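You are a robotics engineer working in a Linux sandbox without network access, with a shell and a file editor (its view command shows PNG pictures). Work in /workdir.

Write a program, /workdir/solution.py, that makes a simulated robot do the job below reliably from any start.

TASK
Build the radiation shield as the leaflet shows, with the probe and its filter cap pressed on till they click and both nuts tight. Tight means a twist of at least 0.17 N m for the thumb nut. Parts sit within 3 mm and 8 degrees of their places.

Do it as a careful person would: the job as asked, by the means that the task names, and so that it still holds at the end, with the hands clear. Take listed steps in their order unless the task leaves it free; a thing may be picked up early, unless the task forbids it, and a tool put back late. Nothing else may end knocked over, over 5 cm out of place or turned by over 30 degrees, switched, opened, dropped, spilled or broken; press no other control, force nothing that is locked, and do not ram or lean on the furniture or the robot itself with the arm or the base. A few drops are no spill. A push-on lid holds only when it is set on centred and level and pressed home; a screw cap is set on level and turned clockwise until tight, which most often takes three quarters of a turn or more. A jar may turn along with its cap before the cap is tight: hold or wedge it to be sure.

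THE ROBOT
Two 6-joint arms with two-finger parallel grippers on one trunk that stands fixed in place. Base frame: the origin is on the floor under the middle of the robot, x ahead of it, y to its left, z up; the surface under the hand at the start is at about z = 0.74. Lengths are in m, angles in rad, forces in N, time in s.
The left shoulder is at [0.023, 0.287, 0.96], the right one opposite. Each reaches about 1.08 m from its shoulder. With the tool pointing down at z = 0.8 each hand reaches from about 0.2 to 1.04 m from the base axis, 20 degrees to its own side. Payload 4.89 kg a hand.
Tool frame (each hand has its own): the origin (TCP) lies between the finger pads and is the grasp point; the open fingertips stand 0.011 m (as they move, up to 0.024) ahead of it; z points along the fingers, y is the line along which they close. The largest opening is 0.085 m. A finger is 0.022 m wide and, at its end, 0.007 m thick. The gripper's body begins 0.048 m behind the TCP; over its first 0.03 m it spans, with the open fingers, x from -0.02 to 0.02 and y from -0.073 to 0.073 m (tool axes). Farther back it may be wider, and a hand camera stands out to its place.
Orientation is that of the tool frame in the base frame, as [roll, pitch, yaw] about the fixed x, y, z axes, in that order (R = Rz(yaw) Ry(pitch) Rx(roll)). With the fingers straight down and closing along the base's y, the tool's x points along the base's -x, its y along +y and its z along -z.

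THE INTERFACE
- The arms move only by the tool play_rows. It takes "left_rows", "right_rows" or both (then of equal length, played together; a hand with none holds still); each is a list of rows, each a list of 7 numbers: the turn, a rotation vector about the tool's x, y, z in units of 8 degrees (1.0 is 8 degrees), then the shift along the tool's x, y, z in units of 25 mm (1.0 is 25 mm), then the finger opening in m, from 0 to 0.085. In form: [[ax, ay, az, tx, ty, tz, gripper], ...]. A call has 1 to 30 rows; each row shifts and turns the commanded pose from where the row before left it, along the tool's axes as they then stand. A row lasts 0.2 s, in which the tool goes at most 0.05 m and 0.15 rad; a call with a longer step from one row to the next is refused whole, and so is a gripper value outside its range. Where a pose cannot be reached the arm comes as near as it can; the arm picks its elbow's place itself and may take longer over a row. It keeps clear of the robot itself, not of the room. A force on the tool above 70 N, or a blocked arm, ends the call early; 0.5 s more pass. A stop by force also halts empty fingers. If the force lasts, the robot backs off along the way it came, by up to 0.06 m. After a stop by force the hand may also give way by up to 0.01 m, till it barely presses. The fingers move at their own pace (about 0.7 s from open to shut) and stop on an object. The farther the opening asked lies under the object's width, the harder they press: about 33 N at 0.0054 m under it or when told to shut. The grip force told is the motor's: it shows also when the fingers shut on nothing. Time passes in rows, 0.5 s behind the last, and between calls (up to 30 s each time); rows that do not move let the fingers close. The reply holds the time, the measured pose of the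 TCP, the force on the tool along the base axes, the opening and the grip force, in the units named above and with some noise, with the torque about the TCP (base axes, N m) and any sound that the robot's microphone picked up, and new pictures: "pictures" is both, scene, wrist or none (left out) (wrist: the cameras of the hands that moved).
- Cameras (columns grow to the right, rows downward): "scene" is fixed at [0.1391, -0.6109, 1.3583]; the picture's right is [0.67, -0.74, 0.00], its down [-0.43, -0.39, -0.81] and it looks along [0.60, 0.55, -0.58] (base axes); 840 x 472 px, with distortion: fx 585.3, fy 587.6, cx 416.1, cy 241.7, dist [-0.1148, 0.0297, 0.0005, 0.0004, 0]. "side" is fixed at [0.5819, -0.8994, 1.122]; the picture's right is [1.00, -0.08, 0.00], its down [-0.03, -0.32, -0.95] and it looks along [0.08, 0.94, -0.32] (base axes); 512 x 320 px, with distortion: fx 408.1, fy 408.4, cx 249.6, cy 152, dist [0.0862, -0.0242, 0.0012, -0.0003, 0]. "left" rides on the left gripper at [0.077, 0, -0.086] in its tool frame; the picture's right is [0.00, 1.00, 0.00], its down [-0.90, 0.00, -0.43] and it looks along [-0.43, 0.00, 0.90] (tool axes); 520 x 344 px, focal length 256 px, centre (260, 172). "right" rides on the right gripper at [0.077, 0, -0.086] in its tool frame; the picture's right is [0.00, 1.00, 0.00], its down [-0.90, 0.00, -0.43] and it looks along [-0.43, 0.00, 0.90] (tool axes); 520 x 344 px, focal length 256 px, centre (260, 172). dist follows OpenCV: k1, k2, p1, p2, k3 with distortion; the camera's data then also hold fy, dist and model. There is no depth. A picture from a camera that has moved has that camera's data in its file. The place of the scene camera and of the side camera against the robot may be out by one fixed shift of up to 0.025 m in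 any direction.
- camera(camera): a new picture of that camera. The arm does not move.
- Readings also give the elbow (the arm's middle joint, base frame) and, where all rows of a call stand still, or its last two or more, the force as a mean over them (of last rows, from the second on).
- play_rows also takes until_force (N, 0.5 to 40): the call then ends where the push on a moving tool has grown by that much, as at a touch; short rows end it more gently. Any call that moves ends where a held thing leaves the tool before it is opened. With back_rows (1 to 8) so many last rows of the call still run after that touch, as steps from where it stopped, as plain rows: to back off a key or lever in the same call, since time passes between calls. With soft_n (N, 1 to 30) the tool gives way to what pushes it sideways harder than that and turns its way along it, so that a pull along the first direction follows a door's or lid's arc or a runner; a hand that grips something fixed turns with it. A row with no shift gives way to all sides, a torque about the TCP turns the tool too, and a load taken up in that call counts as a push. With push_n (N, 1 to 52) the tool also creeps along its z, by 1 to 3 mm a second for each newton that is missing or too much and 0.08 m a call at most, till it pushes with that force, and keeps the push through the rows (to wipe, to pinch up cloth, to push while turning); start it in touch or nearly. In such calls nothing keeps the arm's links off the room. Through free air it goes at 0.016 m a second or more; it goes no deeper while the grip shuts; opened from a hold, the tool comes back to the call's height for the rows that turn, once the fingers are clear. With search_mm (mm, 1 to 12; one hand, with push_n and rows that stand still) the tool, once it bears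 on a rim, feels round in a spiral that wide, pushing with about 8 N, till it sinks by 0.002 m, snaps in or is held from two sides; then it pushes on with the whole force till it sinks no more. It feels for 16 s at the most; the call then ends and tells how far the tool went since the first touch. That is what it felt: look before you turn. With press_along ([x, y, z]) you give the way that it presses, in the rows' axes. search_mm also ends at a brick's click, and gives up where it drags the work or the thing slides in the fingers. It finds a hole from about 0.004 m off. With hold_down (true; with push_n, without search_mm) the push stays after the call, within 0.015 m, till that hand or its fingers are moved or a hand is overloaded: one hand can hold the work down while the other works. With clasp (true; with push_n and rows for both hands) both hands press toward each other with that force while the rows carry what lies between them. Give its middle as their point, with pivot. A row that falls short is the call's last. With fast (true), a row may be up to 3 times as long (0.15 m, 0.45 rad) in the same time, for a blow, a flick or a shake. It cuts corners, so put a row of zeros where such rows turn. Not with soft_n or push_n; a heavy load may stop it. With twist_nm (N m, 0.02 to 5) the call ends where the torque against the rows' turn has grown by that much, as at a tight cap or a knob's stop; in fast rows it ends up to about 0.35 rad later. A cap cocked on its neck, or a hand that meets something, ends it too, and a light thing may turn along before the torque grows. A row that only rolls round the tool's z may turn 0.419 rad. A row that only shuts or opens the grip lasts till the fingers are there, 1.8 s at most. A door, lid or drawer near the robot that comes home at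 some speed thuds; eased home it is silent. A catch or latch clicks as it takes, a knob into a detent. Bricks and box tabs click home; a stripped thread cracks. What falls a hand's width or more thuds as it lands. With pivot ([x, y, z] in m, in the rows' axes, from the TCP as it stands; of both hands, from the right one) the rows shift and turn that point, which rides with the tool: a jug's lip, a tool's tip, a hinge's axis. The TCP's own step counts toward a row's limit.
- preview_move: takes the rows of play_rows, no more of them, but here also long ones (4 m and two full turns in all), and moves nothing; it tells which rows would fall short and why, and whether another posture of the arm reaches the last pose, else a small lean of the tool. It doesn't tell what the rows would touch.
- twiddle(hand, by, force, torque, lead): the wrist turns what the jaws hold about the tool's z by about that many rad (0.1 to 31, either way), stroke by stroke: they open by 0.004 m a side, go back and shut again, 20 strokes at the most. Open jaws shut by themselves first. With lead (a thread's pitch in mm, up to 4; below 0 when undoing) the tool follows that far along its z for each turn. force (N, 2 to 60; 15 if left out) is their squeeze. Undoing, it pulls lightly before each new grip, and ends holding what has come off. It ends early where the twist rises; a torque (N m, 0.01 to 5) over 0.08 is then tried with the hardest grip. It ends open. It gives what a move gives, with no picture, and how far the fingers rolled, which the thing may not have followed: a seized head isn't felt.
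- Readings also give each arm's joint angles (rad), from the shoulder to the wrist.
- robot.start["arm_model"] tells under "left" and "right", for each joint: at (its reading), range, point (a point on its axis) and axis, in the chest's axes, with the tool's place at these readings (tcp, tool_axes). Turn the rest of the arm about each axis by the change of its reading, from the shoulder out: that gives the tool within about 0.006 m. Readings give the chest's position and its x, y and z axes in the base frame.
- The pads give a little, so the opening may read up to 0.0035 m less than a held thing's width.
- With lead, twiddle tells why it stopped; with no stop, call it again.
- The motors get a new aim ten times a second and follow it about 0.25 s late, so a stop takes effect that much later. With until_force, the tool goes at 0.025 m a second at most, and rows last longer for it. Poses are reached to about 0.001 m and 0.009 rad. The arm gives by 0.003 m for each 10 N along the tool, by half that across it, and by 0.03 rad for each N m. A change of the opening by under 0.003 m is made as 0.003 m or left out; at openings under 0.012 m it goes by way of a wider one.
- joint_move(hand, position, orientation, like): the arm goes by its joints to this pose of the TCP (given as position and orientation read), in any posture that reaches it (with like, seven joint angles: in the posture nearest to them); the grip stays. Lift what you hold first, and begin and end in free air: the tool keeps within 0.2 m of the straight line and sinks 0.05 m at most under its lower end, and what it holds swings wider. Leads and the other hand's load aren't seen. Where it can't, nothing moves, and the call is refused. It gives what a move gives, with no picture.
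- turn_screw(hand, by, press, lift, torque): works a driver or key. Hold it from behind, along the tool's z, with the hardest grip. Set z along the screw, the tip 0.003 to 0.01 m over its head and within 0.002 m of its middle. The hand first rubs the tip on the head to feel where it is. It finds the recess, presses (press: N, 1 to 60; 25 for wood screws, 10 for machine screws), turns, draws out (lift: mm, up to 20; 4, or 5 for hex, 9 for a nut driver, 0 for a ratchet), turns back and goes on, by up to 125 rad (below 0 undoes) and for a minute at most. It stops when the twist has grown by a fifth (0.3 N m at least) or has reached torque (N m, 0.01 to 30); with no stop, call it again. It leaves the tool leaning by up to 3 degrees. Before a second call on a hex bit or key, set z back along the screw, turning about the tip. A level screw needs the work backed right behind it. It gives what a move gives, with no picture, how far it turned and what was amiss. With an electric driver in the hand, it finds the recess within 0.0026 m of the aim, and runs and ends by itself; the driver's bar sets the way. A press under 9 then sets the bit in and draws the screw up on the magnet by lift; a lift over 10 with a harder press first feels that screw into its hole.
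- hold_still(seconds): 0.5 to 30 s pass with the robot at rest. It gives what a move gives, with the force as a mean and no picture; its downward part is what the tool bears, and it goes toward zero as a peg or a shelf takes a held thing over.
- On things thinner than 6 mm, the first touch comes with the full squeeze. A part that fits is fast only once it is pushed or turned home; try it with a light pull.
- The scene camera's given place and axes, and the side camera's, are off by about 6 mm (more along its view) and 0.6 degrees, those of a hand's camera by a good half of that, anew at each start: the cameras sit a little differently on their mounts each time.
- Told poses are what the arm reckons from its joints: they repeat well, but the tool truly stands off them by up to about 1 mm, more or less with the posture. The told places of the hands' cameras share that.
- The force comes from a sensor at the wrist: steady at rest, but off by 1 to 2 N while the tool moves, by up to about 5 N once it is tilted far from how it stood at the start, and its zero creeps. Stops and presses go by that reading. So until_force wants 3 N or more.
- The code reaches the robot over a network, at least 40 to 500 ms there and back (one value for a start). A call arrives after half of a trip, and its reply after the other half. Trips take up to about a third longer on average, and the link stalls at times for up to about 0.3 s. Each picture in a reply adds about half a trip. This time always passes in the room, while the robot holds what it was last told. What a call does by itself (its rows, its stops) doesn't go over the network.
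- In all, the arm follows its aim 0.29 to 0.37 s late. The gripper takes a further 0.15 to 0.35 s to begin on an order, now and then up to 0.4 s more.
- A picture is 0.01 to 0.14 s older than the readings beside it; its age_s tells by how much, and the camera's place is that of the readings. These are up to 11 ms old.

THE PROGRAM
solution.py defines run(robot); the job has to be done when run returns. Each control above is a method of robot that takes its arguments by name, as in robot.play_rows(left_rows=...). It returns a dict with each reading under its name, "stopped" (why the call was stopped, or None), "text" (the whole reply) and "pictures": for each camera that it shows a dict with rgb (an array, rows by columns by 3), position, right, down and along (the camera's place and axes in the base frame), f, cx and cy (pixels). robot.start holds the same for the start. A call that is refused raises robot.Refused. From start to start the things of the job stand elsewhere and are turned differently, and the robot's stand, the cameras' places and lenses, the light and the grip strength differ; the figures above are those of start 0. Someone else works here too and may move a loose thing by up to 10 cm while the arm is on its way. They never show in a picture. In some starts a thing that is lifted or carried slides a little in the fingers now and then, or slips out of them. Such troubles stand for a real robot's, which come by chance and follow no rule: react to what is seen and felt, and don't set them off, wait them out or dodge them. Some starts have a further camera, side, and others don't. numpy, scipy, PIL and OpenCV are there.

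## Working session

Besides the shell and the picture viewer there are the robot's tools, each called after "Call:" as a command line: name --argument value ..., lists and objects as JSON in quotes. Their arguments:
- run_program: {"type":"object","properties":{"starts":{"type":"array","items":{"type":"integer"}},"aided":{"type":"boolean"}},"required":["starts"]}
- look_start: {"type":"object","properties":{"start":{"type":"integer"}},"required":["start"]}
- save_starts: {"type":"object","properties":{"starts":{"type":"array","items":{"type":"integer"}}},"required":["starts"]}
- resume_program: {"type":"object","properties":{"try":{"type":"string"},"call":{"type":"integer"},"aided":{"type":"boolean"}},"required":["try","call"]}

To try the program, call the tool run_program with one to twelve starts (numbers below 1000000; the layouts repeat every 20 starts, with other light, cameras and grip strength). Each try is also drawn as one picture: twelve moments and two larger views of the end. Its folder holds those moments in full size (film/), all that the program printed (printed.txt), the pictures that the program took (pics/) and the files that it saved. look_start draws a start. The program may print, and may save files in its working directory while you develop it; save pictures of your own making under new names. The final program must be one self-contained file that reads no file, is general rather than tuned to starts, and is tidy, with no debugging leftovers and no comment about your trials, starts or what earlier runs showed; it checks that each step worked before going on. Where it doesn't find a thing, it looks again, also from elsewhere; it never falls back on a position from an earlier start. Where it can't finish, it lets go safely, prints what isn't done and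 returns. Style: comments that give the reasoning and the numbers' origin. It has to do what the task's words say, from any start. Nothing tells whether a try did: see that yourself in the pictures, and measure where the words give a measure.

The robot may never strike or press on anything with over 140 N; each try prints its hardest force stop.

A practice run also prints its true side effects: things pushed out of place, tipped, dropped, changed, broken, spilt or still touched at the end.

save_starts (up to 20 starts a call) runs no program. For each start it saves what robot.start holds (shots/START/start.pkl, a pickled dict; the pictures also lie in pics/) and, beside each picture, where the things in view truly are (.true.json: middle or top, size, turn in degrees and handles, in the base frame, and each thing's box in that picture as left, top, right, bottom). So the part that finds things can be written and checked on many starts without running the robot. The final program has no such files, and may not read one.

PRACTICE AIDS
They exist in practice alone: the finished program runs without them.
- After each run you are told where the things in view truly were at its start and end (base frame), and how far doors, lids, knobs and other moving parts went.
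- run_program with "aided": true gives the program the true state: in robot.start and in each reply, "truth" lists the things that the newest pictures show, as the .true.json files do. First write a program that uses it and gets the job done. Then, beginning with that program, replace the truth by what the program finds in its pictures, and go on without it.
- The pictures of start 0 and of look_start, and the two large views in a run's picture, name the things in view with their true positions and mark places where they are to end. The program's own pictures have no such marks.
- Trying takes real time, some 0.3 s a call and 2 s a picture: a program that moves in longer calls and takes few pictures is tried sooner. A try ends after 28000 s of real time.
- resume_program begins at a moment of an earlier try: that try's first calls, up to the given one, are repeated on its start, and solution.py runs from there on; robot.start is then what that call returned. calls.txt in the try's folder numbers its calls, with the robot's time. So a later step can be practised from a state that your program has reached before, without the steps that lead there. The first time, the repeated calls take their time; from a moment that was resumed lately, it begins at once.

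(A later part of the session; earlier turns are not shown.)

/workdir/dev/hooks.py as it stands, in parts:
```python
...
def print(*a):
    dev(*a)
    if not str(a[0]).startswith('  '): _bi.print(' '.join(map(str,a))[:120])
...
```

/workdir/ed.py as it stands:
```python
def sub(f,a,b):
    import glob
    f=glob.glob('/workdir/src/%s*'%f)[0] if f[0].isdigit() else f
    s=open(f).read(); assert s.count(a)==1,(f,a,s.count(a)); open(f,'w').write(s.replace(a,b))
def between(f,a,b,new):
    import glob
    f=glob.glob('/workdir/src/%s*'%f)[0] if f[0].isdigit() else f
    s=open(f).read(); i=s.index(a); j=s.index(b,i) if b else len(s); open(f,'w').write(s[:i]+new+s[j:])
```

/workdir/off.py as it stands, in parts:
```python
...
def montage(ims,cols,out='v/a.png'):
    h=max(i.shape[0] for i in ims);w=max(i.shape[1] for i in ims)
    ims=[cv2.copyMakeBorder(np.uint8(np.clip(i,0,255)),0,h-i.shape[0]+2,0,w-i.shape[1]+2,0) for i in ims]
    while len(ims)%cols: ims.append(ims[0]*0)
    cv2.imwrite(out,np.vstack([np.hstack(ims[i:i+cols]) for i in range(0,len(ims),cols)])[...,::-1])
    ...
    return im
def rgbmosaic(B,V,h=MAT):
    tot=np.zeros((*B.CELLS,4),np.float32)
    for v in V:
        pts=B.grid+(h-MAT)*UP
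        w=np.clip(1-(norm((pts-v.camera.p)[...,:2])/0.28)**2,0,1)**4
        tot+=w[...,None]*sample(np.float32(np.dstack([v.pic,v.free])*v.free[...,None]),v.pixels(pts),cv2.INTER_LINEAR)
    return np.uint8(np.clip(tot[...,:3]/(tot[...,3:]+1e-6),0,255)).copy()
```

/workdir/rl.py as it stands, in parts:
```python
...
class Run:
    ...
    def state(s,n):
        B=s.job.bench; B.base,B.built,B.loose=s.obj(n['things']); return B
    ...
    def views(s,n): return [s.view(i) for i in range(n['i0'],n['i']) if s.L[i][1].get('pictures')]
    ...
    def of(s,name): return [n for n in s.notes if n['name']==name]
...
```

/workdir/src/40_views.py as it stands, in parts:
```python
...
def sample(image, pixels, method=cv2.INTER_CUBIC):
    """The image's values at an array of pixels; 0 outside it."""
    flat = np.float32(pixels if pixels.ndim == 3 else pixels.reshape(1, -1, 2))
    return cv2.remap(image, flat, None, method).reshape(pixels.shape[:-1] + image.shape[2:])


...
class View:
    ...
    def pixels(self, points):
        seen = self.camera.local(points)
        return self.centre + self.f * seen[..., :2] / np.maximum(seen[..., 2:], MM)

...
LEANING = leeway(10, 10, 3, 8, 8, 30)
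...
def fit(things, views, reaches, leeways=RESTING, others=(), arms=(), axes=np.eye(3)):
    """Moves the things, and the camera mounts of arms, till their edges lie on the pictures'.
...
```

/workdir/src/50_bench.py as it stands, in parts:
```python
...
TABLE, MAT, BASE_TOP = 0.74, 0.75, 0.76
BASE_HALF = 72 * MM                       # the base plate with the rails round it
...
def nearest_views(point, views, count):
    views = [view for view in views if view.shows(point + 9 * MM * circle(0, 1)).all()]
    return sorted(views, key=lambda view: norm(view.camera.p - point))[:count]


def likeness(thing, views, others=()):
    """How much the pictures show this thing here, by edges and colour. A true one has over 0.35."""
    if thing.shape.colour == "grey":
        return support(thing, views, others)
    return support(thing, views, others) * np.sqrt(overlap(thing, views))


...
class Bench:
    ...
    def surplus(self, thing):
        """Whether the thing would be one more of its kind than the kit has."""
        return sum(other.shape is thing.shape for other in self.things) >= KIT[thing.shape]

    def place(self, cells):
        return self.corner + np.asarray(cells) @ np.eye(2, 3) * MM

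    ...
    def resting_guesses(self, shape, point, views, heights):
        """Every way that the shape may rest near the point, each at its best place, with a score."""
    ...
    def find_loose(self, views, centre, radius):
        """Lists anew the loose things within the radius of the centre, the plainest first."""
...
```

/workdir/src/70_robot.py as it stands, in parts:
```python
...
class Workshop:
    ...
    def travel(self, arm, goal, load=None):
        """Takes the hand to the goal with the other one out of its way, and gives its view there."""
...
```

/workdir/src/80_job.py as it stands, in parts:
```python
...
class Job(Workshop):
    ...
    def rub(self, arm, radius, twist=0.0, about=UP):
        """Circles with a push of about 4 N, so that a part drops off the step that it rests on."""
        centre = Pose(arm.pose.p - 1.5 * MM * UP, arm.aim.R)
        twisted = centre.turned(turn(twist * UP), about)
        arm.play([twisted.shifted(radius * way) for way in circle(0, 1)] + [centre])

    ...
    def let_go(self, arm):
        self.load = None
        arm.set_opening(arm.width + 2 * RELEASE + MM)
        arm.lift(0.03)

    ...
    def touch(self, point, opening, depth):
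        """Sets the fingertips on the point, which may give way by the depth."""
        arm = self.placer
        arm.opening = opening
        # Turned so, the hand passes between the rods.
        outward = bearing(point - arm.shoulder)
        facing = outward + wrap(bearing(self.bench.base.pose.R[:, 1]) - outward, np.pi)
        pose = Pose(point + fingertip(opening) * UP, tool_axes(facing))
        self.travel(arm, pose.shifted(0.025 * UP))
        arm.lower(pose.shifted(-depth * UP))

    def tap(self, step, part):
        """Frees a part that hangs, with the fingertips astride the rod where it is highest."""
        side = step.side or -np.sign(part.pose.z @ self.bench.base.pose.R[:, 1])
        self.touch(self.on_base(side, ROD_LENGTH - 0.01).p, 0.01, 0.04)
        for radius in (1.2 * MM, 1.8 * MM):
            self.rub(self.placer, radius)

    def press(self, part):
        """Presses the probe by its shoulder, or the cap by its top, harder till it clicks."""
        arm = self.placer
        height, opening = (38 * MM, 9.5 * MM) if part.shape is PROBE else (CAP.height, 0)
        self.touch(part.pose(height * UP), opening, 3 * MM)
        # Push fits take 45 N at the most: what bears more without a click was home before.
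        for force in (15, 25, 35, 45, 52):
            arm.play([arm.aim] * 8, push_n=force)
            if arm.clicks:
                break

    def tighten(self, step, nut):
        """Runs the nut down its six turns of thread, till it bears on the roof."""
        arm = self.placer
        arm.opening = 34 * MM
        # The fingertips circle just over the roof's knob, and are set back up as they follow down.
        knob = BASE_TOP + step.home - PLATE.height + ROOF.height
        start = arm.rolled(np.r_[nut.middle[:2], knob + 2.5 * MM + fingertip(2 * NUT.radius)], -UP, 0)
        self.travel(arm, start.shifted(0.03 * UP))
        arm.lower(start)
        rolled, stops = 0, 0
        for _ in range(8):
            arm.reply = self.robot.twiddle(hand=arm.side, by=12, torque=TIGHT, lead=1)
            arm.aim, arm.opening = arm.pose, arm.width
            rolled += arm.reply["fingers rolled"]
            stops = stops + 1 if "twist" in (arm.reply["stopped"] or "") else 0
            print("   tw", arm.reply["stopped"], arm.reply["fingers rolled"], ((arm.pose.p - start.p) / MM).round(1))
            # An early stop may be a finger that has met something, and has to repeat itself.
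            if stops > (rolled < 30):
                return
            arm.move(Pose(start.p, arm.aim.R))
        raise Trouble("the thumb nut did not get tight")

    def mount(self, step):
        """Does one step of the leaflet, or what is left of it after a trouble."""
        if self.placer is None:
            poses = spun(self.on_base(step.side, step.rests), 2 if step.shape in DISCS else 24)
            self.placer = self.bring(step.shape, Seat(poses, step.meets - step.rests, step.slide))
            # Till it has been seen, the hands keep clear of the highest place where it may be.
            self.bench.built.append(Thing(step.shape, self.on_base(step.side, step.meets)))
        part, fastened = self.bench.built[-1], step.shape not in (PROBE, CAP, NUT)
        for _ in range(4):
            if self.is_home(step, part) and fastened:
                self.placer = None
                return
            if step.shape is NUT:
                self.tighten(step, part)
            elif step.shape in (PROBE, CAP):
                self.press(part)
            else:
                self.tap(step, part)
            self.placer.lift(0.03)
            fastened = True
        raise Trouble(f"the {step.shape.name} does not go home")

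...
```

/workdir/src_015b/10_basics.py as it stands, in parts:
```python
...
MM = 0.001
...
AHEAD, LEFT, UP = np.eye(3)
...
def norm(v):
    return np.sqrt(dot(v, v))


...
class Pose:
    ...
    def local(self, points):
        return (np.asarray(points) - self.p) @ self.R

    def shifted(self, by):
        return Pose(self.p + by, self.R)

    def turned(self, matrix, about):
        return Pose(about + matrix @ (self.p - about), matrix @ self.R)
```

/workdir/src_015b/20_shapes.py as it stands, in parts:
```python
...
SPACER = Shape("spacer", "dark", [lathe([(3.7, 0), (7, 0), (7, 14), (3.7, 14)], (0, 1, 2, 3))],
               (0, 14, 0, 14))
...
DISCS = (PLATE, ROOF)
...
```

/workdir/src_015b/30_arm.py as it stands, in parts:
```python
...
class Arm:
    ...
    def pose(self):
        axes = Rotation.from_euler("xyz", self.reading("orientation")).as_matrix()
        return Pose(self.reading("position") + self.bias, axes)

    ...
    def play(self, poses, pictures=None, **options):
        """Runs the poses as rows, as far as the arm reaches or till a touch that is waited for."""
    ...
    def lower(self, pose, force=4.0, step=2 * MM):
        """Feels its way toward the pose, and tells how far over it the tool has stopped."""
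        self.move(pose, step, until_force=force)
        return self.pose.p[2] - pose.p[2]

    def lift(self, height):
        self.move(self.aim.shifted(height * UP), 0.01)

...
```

View /workdir/v/a.png

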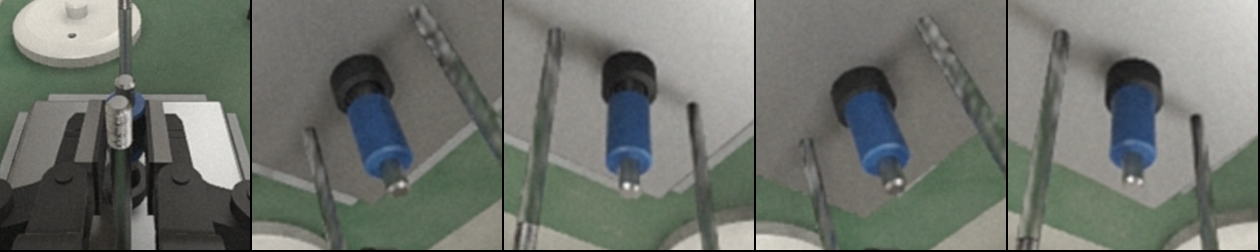

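```bash
cd /workdir && python - <<'E'
from ed import *
sub('80','''        self.travel(arm, pose.shifted(0.025 * UP))
        arm.lower(pose.shifted(-depth * UP))
''','''        self.travel(arm, pose.shifted(0.025 * UP))
        # The gripper mends a small miss of its opening by a step of 3 mm, which would pinch.
        arm.opening = arm.width if opening else 0.0
        arm.lower(pose.shifted(-depth * UP))
''')
sub('80','''            self.rub(self.placer, radius)
''','''            self.rub(self.placer, radius)
        self.let_go(self.placer)
''')
sub('80','''            if arm.clicks:
                break
''','''            if arm.clicks:
                break
        arm.play([arm.aim] * 8, push_n=3)
        self.let_go(arm)
''')
sub('80','''            self.placer.lift(0.03)
''','')
sub('80','''            if stops > (rolled < 30):
''','''            if stops > (rolled < 30):
                arm.lift(0.03)
''')
between('off.py','def rgbmosaic',None,'''def rgbmosaic(B,V,h=MAT):
    tot=np.zeros((*B.CELLS,4),np.float32); pts=B.place(np.dstack(np.indices(B.CELLS)))+(h-MAT)*UP
    for v in V:
        w=np.clip(1-(norm((pts-v.camera.p)[...,:2])/0.35)**2,0,1)**8
        tot+=w[...,None]*sample(np.float32(np.dstack([v.pic,v.free])*v.free[...,None]),v.pixels(pts),cv2.INTER_LINEAR)
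    return np.uint8(np.clip(tot[...,:3]/(tot[...,3:]+1e-9),0,255)).copy()
''')
E
cat > t2.py <<'E'
exec(open('rl.py').read())
R=Run('018_115'); n=R.of('survey')[0]
for e in R.L[n['i0']-3:n['i0']]: print(e[2]['right_position'],e[2]['right_orientation'],e[2]['stopped'])
V=R.views(n); B=R.state(n); m=rgbmosaic(B,V); m[cv2.morphologyEx(np.uint8(B.open),cv2.MORPH_GRADIENT,np.ones((2,2)))>0]=(255,0,0)
montage([m[220:850,50:1350][::-1,::-1]],1)
E
python t2.py
```

```text
Traceback (most recent call last):
  File "/workdir/t2.py", line 3, in <module>
    for e in R.L[n['i0']-3:n['i0']]: print(e[2]['right_position'],e[2]['right_orientation'],e[2]['stopped'])
                                           ~~~~^^^^^^^^^^^^^^^^^^
TypeError: tuple indices must be integers or slices, not str
```

View /workdir/v/a.png

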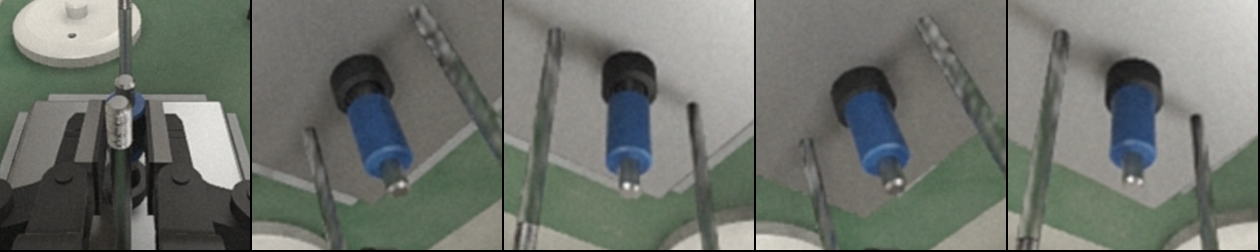

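```bash
cd /workdir && sed -i "s/: print(e\[2\]\['right_position'\]/: e[0]=='note' or print(e[2]['right_position']/" t2.py && python t2.py
```

```text
[0.4557, -0.2288, 0.8155] [-2.496, -0.103, -2.765] None
[0.4556, -0.2286, 0.8453] [-2.496, -0.103, -2.765] None
```

View /workdir/v/a.png

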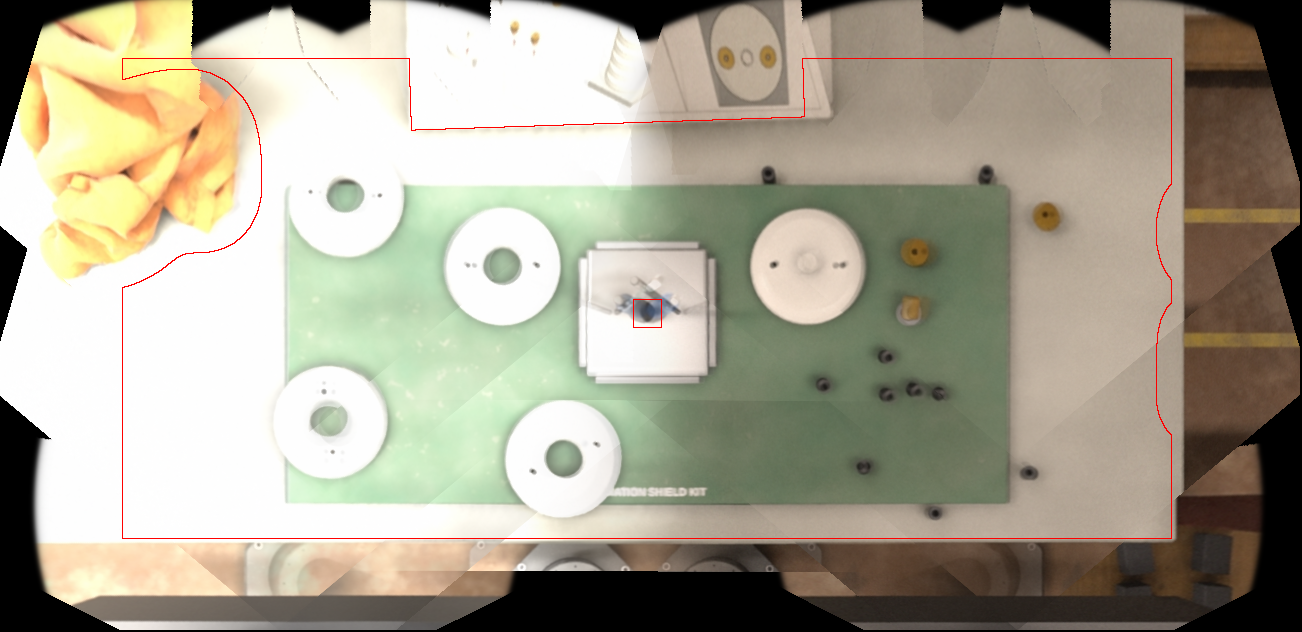

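```bash
cd /workdir && python - <<'E'
from ed import *
between('50','    def identify(self','    def identify_disc','''    def best_guess(self, point, shapes, views, heights):
        """The thing on these heights that best explains the pictures at the point, and its score."""
        def rated(guess):
            return likeness(guess, views, self.things)

        kinds = {}
        scored = [entry for shape in shapes
                  for entry in self.resting_guesses(shape, point, views, heights)]
        for score, kind, guess in sorted(scored, key=lambda entry: -entry[0]):
            if score > 0.17:
                kinds.setdefault(kind, []).append(guess)
        guesses = [guess for kind in kinds.values() for guess in kind[:4]]
        if not guesses:
            return None, 0
        fit(guesses, views, (4, 3, 2, 1.5), others=self.things)
        level = max(guesses, key=rated)
        # The two ends of a lying thing look much alike, so both ways round get a fair trial.
        guesses = [level, level.turned(np.pi * UP)]
        fit(guesses, views, (3, 2, 1.5), others=self.things)
        level = max(guesses, key=rated)
        # It may also lean on the mat's edge or on a neighbour, but that has to show clearly.
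        leaning = level.shifted(0)
        fit([leaning], views, (4, 3, 2, 2, 1.5), LEANING, self.things)
        return max((level, rated(level)), (leaning, rated(leaning) - 0.06), key=lambda pair: pair[1])

    def identify(self, point, shapes, views, heights):
        """The small thing that the pictures show at the point, if they show any."""
        views = nearest_views(point, views, 4)
        if len(views) < 2:
            return None
        best, score = self.best_guess(point, shapes, views, heights)
        if score < 0.45 and SPACER not in shapes:              # it may have fallen onto another
            best, score = max((best, score), self.best_guess(point, shapes, views, heights + 0.011),
                              key=lambda pair: pair[1])
        if best is None or any(norm(best.middle - other.middle) < 11 * MM
                               for other in self.things if other.shape not in DISCS):
            return None
        # The base's shadows and rails look much like spacers.
        doubtful = abs(self.base.pose.local(best.middle)[:2]).max() < BASE_HALF or self.surplus(best)
        return best if score > (0.45 if doubtful else 0.3) else None

''')
E
cat > t2.py <<'E'
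exec(open('rl.py').read())
R=Run('018_115')
for n in R.of('survey')[:3]+R.of('inspect')[-1:]:
    V=R.views(n); B=R.state(n); p=np.array([.45,-.272,.76]); B.find_loose(V,p,.04); print([(t.shape.name,t.middle/MM,t.pose.z,round(likeness(t,nearest_views(p,V,4)),2)) for t in B.loose if norm(t.middle-p)<.03])
E
python t2.py; cat lost.py; python lost.py 018 | cut -c1-170
```

```text
[('filter cap', array([ 453.65, -273.61,  768.61]), array([-0.99,  0.13,  0.  ]), np.float64(0.55))]
[('filter cap', array([ 453.88, -273.65,  768.77]), array([-1.  ,  0.03,  0.  ]), np.float64(0.56))]
[('filter cap', array([ 453.68, -273.69,  768.48]), array([-0.99,  0.14,  0.  ]), np.float64(0.55))]
[('filter cap', array([ 454.7 , -273.86,  770.35]), array([0., 0., 1.]), np.float64(0.61))]
exec(open('rl.py').read())
ims=[]
for d in sorted(glob.glob('runs/%s_*'%sys.argv[1])):
    R=Run(d[5:].replace('start','')); prev=None
    for n in R.notes:
        if not n['things']: continue
        now=R.obj(n['things'])[2]
        if n['name']=='inspect':
            tgt=R.obj(n['before'])[0]
            for a,b,w in((prev,now,'lost'),(now,prev,'new')):
                for t in a:
                    if not any(u.shape is t.shape and norm(u.middle-t.middle)<.012 for u in b):
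                        print(R.name,'%.0f'%R.time(n),w,t.shape.name,(t.middle/MM).round(),'from target %.0f'%(norm(t.middle-tgt.middle)/MM),tgt.shape.name)
                        ims+=[label(crop(v,t.middle,[t],max(.03,t.shape.radius*1.3),130),R.name[4:]+w) for v in R.views(n)[:2]]
        prev=now
if ims: montage(ims,10)
018_1002 215 new probe [ 487. -193.  758.] from target 2 probe
018_1007 315 new filter cap [428. 204. 758.] from target 0 filter cap
018_1007 970 lost spacer [ 382. -189.  757.] from target 0 spacer
018_1025 293 new filter cap [405.  96. 758.] from target 1 filter cap
018_1025 474 lost louvre plate [545.  34. 757.] from target 0 louvre plate
018_1027 289 new filter cap [429. 203. 758.] from target 1 filter cap
018_115 167 lost probe [ 618. -249.  748.] from target 0 probe
018_115 167 new probe [ 631. -321.  747.] from target 73 probe
018_207 449 new probe stand [ 511. -133.  755.] from target 55 roof
018_207 532 new roof [ 459. -196.  763.] from target 3 roof
018_300 328 new filter cap [709. 212. 758.] from target 1 filter cap
018_312 202 new spacer [ 578. -125.  757.] from target 188 probe
018_312 242 new probe [ 768. -309.  757.] from target 2 probe
018_312 544 new spacer [ 537. -282.  757.] from target 75 spacer
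018_312 869 lost spacer [ 597. -240.  756.] from target 40 spacer
```

```bash
cd /workdir && ls && wc -l src/* && cat build.sh && cat src/10_basics.py src/20_shapes.py
```

```text
ba.py
build.sh
dbg1.py
dbg2.py
dbg3.py
det.py
detall.sh
dev
ed.py
expo.py
geo.py
geo2.py
geo9.pkl
geo9lin.pkl
insp.py
lib0.py
lib1.py
lost.py
mem.py
mont.py
mounts.pkl
o1.txt
o2.txt
off.py
pics
plantest.py
prep.py
probes.pkl
reg.py
rl.py
runs
shots
show.py
slim.py
solution.py
src
src_014
src_015b
src_old0
start0
stats.py
t1.py
t2.py
t3.py
tri.py
v
   95 src/10_basics.py
  157 src/20_shapes.py
  151 src/30_arm.py
  214 src/40_views.py
  348 src/50_bench.py
  270 src/60_plans.py
  145 src/70_robot.py
  387 src/80_job.py
 1767 total
# sh build.sh [dev files...]
python - "$@" <<'P'
import glob,sys,re
parts=[open(f).read().rstrip('\n') for f in sorted(glob.glob('/workdir/src/*.py'))+sys.argv[1:]]
s='\n\n\n'.join(parts)+'\n'
if not sys.argv[1:]: s=re.sub(r'(?m)^ *print\("   .*\n','',s)
compile(s,'solution.py','exec'); open('/workdir/solution.py','w').write(s)
P
import collections
import functools
import itertools
import re

import cv2
import numpy as np
from scipy.spatial.transform import Rotation

MM = 0.001
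DEG = np.pi / 180
AHEAD, LEFT, UP = np.eye(3)


# ---------------------------------------------------------------------------------------------
# Geometry
# ---------------------------------------------------------------------------------------------

def dot(a, b):
    return np.einsum("...i,...i", a, b)


def norm(v):
    return np.sqrt(dot(v, v))


def unit(v):
    v = np.asarray(v, float)
    return v / np.maximum(norm(v), 1e-12)[..., None]


def cross(a, b):
    return np.array([a[1] * b[2] - a[2] * b[1], a[2] * b[0] - a[0] * b[2],
                     a[0] * b[1] - a[1] * b[0]])


def turn(vector):
    return cv2.Rodrigues(np.asarray(vector, float))[0]


def turn_vector(matrix):
    return Rotation.from_matrix(matrix).as_rotvec()


def heading(angle):
    return np.array([np.cos(angle), np.sin(angle), 0 * angle]).T


def bearing(v):
    return np.arctan2(v[1], v[0])


def wrap(angle, period=2 * np.pi):
    return (angle + period / 2) % period - period / 2


def angle_between(a, b):
    return np.arccos(np.clip(unit(a) @ unit(b), -1, 1))


def swing(a, b):
    """The shortest turn that takes direction a to direction b."""
    axis = cross(a, b)
    if norm(axis) < 1e-9:
        axis = cross(a, AHEAD if abs(a[0]) < 0.9 else LEFT)
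    return turn(unit(axis) * angle_between(a, b))


class Pose:
    """A place p and axes R. Poses chain with @, and pose(points) carries points outward."""

    def __init__(self, p=(0, 0, 0), R=np.eye(3)):
        self.p, self.R = np.array(p, float), np.array(R, float)

    def __call__(self, points):
        return np.asarray(points) @ self.R.T + self.p

    def __matmul__(self, other):
        return Pose(self(other.p), self.R @ other.R)

    @property
    def z(self):
        return self.R[:, 2]

    def inverse(self):
        return Pose(-self.p @ self.R, self.R.T)

    def local(self, points):
        return (np.asarray(points) - self.p) @ self.R

    def shifted(self, by):
        return Pose(self.p + by, self.R)

    def turned(self, matrix, about):
        return Pose(about + matrix @ (self.p - about), matrix @ self.R)
# ---------------------------------------------------------------------------------------------
# The kit's shapes
# ---------------------------------------------------------------------------------------------

def lathe(outline, creases=(), at=(0, 0)):
    """The faces of a turned solid, as rows of x, y, r0, h0, r1, h1, the normal, the normal of the
    face before, and whether the corner between them shows by shading and not only as a contour.

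    The outline is (radius, height) in mm, from the foot outward and upward.
    """
    first = np.array(outline, float) * MM
    last = np.roll(first, -1, axis=0)
    normals = unit((last - first) @ [[0, -1], [1, 0]])
    return np.c_[0 * first + np.array(at) * MM, first, last, normals, np.roll(normals, 1, axis=0),
                 np.isin(range(len(first)), creases)]


def circle(radius, spacing):
    """Outward directions round a level circle."""
    return heading(np.linspace(0, 2 * np.pi, max(12, int(2 * np.pi * radius / spacing)), False))


class Shape:
    """A part made of turned solids, with holes (x, y, radius, from, to height) drilled in it.

    The fingers hold it on a wall: (distance of its middle from the axis, width, from, to height).
    """

    def __init__(self, name, colour, solids, wall=(), holes=()):
        self.name, self.colour, self.faces = name, colour, np.vstack(solids)
        self.wall, self.holes = np.array(wall) * MM, np.array(holes) * MM
        self.radius = (norm(self.faces[:, :2]) + self.faces[:, 2]).max()
        self.height = self.faces[:, 3].max()
        self.bulk = np.hypot(self.radius, self.height / 2)

    @functools.lru_cache(maxsize=None)
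    def skin(self, spacing):
        """Points all over the surface."""
        return np.vstack([(x, y, h) + r * circle(r, spacing)
                          for (x, y), a, b in self.faces[:, :6].reshape(-1, 3, 2)
                          for r, h in np.linspace(a, b, int(norm(b - a) / spacing) + 1, False)])

    @functools.lru_cache(maxsize=None)
    def corners(self, spacing):
        """Points round all corners, with their tangents, both faces' normals and their kind."""
        rims = [(x, y, r, h, r, h, 0, up, 0, up, True)
                for x, y, r, *ends in self.holes for h, up in zip(ends, (-1, 1))]
        rows = []
        for x, y, r, h, _, _, out, up, out_before, up_before, crease in [*self.faces, *rims]:
            convex = out_before * up > up_before * out
            rows += [(*((x, y, h) + r * way), *cross(UP, way), *(out * way + up * UP),
                      *(out_before * way + up_before * UP), convex, crease)
                     for way in circle(r, spacing) if r > 0]
        return np.split(np.array(rows), (3, 6, 9, 12), axis=1)

    @functools.lru_cache(maxsize=None)
    def flanks(self, spacing):
        """Steps along the outward faces, for each side: x, y, radius, height, normal and side."""
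        return np.array([(*at, *step, *normal, side)
                         for at, a, b, normal in self.faces[:, :8].reshape(-1, 4, 2)
                         for step in np.linspace(a, b, 2 * int(norm(b - a) / spacing) + 1)[1::2]
                         for side in (-1, 1) if normal[0] > 0]).T

    def edges(self, eye, spacing):
        """Points and tangents of the edges that can be seen from the eye."""
        points, tangents, after, before, kind = self.corners(spacing)
        one, other = dot(eye - points, after) > 0, dot(eye - points, before) > 0
        facing = np.where(one != other, kind[:, 0], one * kind[:, 1]) > 0
        # A flank's contour runs where the sight grazes it.
        x, y, r, h, out, up, side = self.flanks(spacing)
        toward = eye[0] - x + 1j * (eye[1] - y)
        grazing = (r - up / out * (eye[2] - h)) / (abs(toward) + 1e-9)
        way = heading(np.angle(toward) + side * np.arccos(np.clip(grazing, -1, 1)))
        out, up = out[:, None], up[:, None]
        facing = np.r_[facing, abs(grazing) < 1]
        points = np.vstack([points, np.stack([x, y, h], 1) + r[:, None] * way])[facing]
        tangents = np.vstack([tangents, out * UP - up * way])[facing]
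        normals = np.vstack([unit(after + before), out * way + up * UP])[facing]
        shows = ~self.hides(points + 0.2 * MM * normals, eye)
        return points[shows], tangents[shows]

    def hides(self, points, eye):
        """Whether the way from each point to the eye crosses one of the faces."""
        x, y, r0, h0, r1, h1 = self.faces[:, :6].T[..., None]
        (px, py, pz), (wx, wy, wz) = points.T, (eye - points).T
        # The squared distance from the axis is a t^2 + 2 b t + c, at the share t of the way.
        a, b, c = wx ** 2 + wy ** 2, (px - x) * wx + (py - y) * wy, (px - x) ** 2 + (py - y) ** 2
        with np.errstate(all="ignore"):
            t = (h0 - pz) / wz
            r = np.sqrt((a * t + 2 * b) * t + c)
            hidden = (h0 == h1) & (t > 0) & (t < 1) & ((r - r0) * (r - r1) < 0)
            slope = (r1 - r0) / (h1 - h0)
            r, dr = r0 + slope * (pz - h0), slope * wz
            a, b, c = a - dr ** 2, b - r * dr, c - r ** 2
            root = np.sqrt(b ** 2 - a * c)
            for t in ((-b - root) / a, (-b + root) / a):
                hidden |= (t > 0) & (t < 1) & ((pz + t * wz - h0) * (pz + t * wz - h1) < 0)
        return hidden.any(0)


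# The kit's dimensions, measured in close pictures. Each part stands as it does in the shield.
ROD_OFFSET, ROD_LENGTH = 33 * MM, 100 * MM
DISH = [(43, 11.5), (52.2, 7), (52.2, 0), (55.4, 0), (55.4, 9.3), (44, 14.2)]
ROD_HOLES = [(0, 33, 3.5, 11.5, 14.2), (0, -33, 3.5, 11.5, 14.2)]
ROD = [(0, 0), (2.9, 0), (2.9, 98.5), (1.7, 100), (0, 100)]

SPACER = Shape("spacer", "dark", [lathe([(3.7, 0), (7, 0), (7, 14), (3.7, 14)], (0, 1, 2, 3))],
               (0, 14, 0, 14))
PLATE = Shape("louvre plate", "grey",
              [lathe([(19.7, 14.2), (19.7, 4.3), (22, 4.3), (22, 11.5), *DISH],
                     (0, 1, 2, 6, 7, 8))],
              (35.8, 39, 4.3, 9.3), ROD_HOLES)
ROOF = Shape("roof", "grey",
             [lathe([(0, 11.5), *DISH, (9, 14.2), (9, 26), (7, 28), (0, 28)], (3, 4, 5))],
             (0, 19, 16, 26), ROD_HOLES)
PROBE = Shape("probe", "blue",
              [lathe([(0, 0), (5.4, 0), (5.9, 0.5), (5.9, 10.6), (8, 10.6), (8, 37.4), (7.2, 38.2),
                      (3, 38.2), (3, 50), (2.4, 50.6), (0, 50.6)], (3, 4))],
              (0, 16, 18, 37))
CAP = Shape("filter cap", "brass",
            [lathe([(0, 12), (3.8, 12), (3.8, 1.5), (5.3, 0), (8, 0), (8, 18), (6, 20), (0, 20)],
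                   (2, 3))],
            (0, 16, 2, 18))
NUT = Shape("thumb nut", "brass",
            [lathe([(3.2, 0), (7.3, 0), (7.3, 9), (12.6, 9), (12.6, 20), (3.2, 20)], (0, 4, 5))],
            (0, 24.5, 9, 20))
RING = Shape("probe stand", "grey",
             [lathe([(6.8, 0), (12, 0), (12, 12), (7.8, 12), (6.8, 11)], (2, 3))])
BASE = Shape("base", "grey",
             [lathe([(6.4, 0), (11, 0), (11, 12), (7.4, 12), (6.4, 11)], (2, 3)),
              lathe(ROD, at=(0, 33)), lathe(ROD, at=(0, -33))])
DISCS = (PLATE, ROOF)
KIT = {PROBE: 1, CAP: 1, SPACER: 10, PLATE: 4, ROOF: 1, NUT: 2, RING: 1}

# The wall by which the roof is held when it lies on its knob.
SKIRT = np.array((53.8, 3.5, 0, 5)) * MM


class Thing:
    """A shape at a pose. The pose's origin is the part's foot and its z the part's axis."""

    def __init__(self, shape, pose):
        self.shape, self.pose = shape, pose

    @property
    def middle(self):
        return self.pose(self.shape.height / 2 * UP)

    @property
    def overturned(self):
        return self.pose.z[2] < -0.5

    def shifted(self, by):
        return Thing(self.shape, self.pose.shifted(by))

    def turned(self, vector):
        return Thing(self.shape, self.pose.turned(turn(vector), self.middle))
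```

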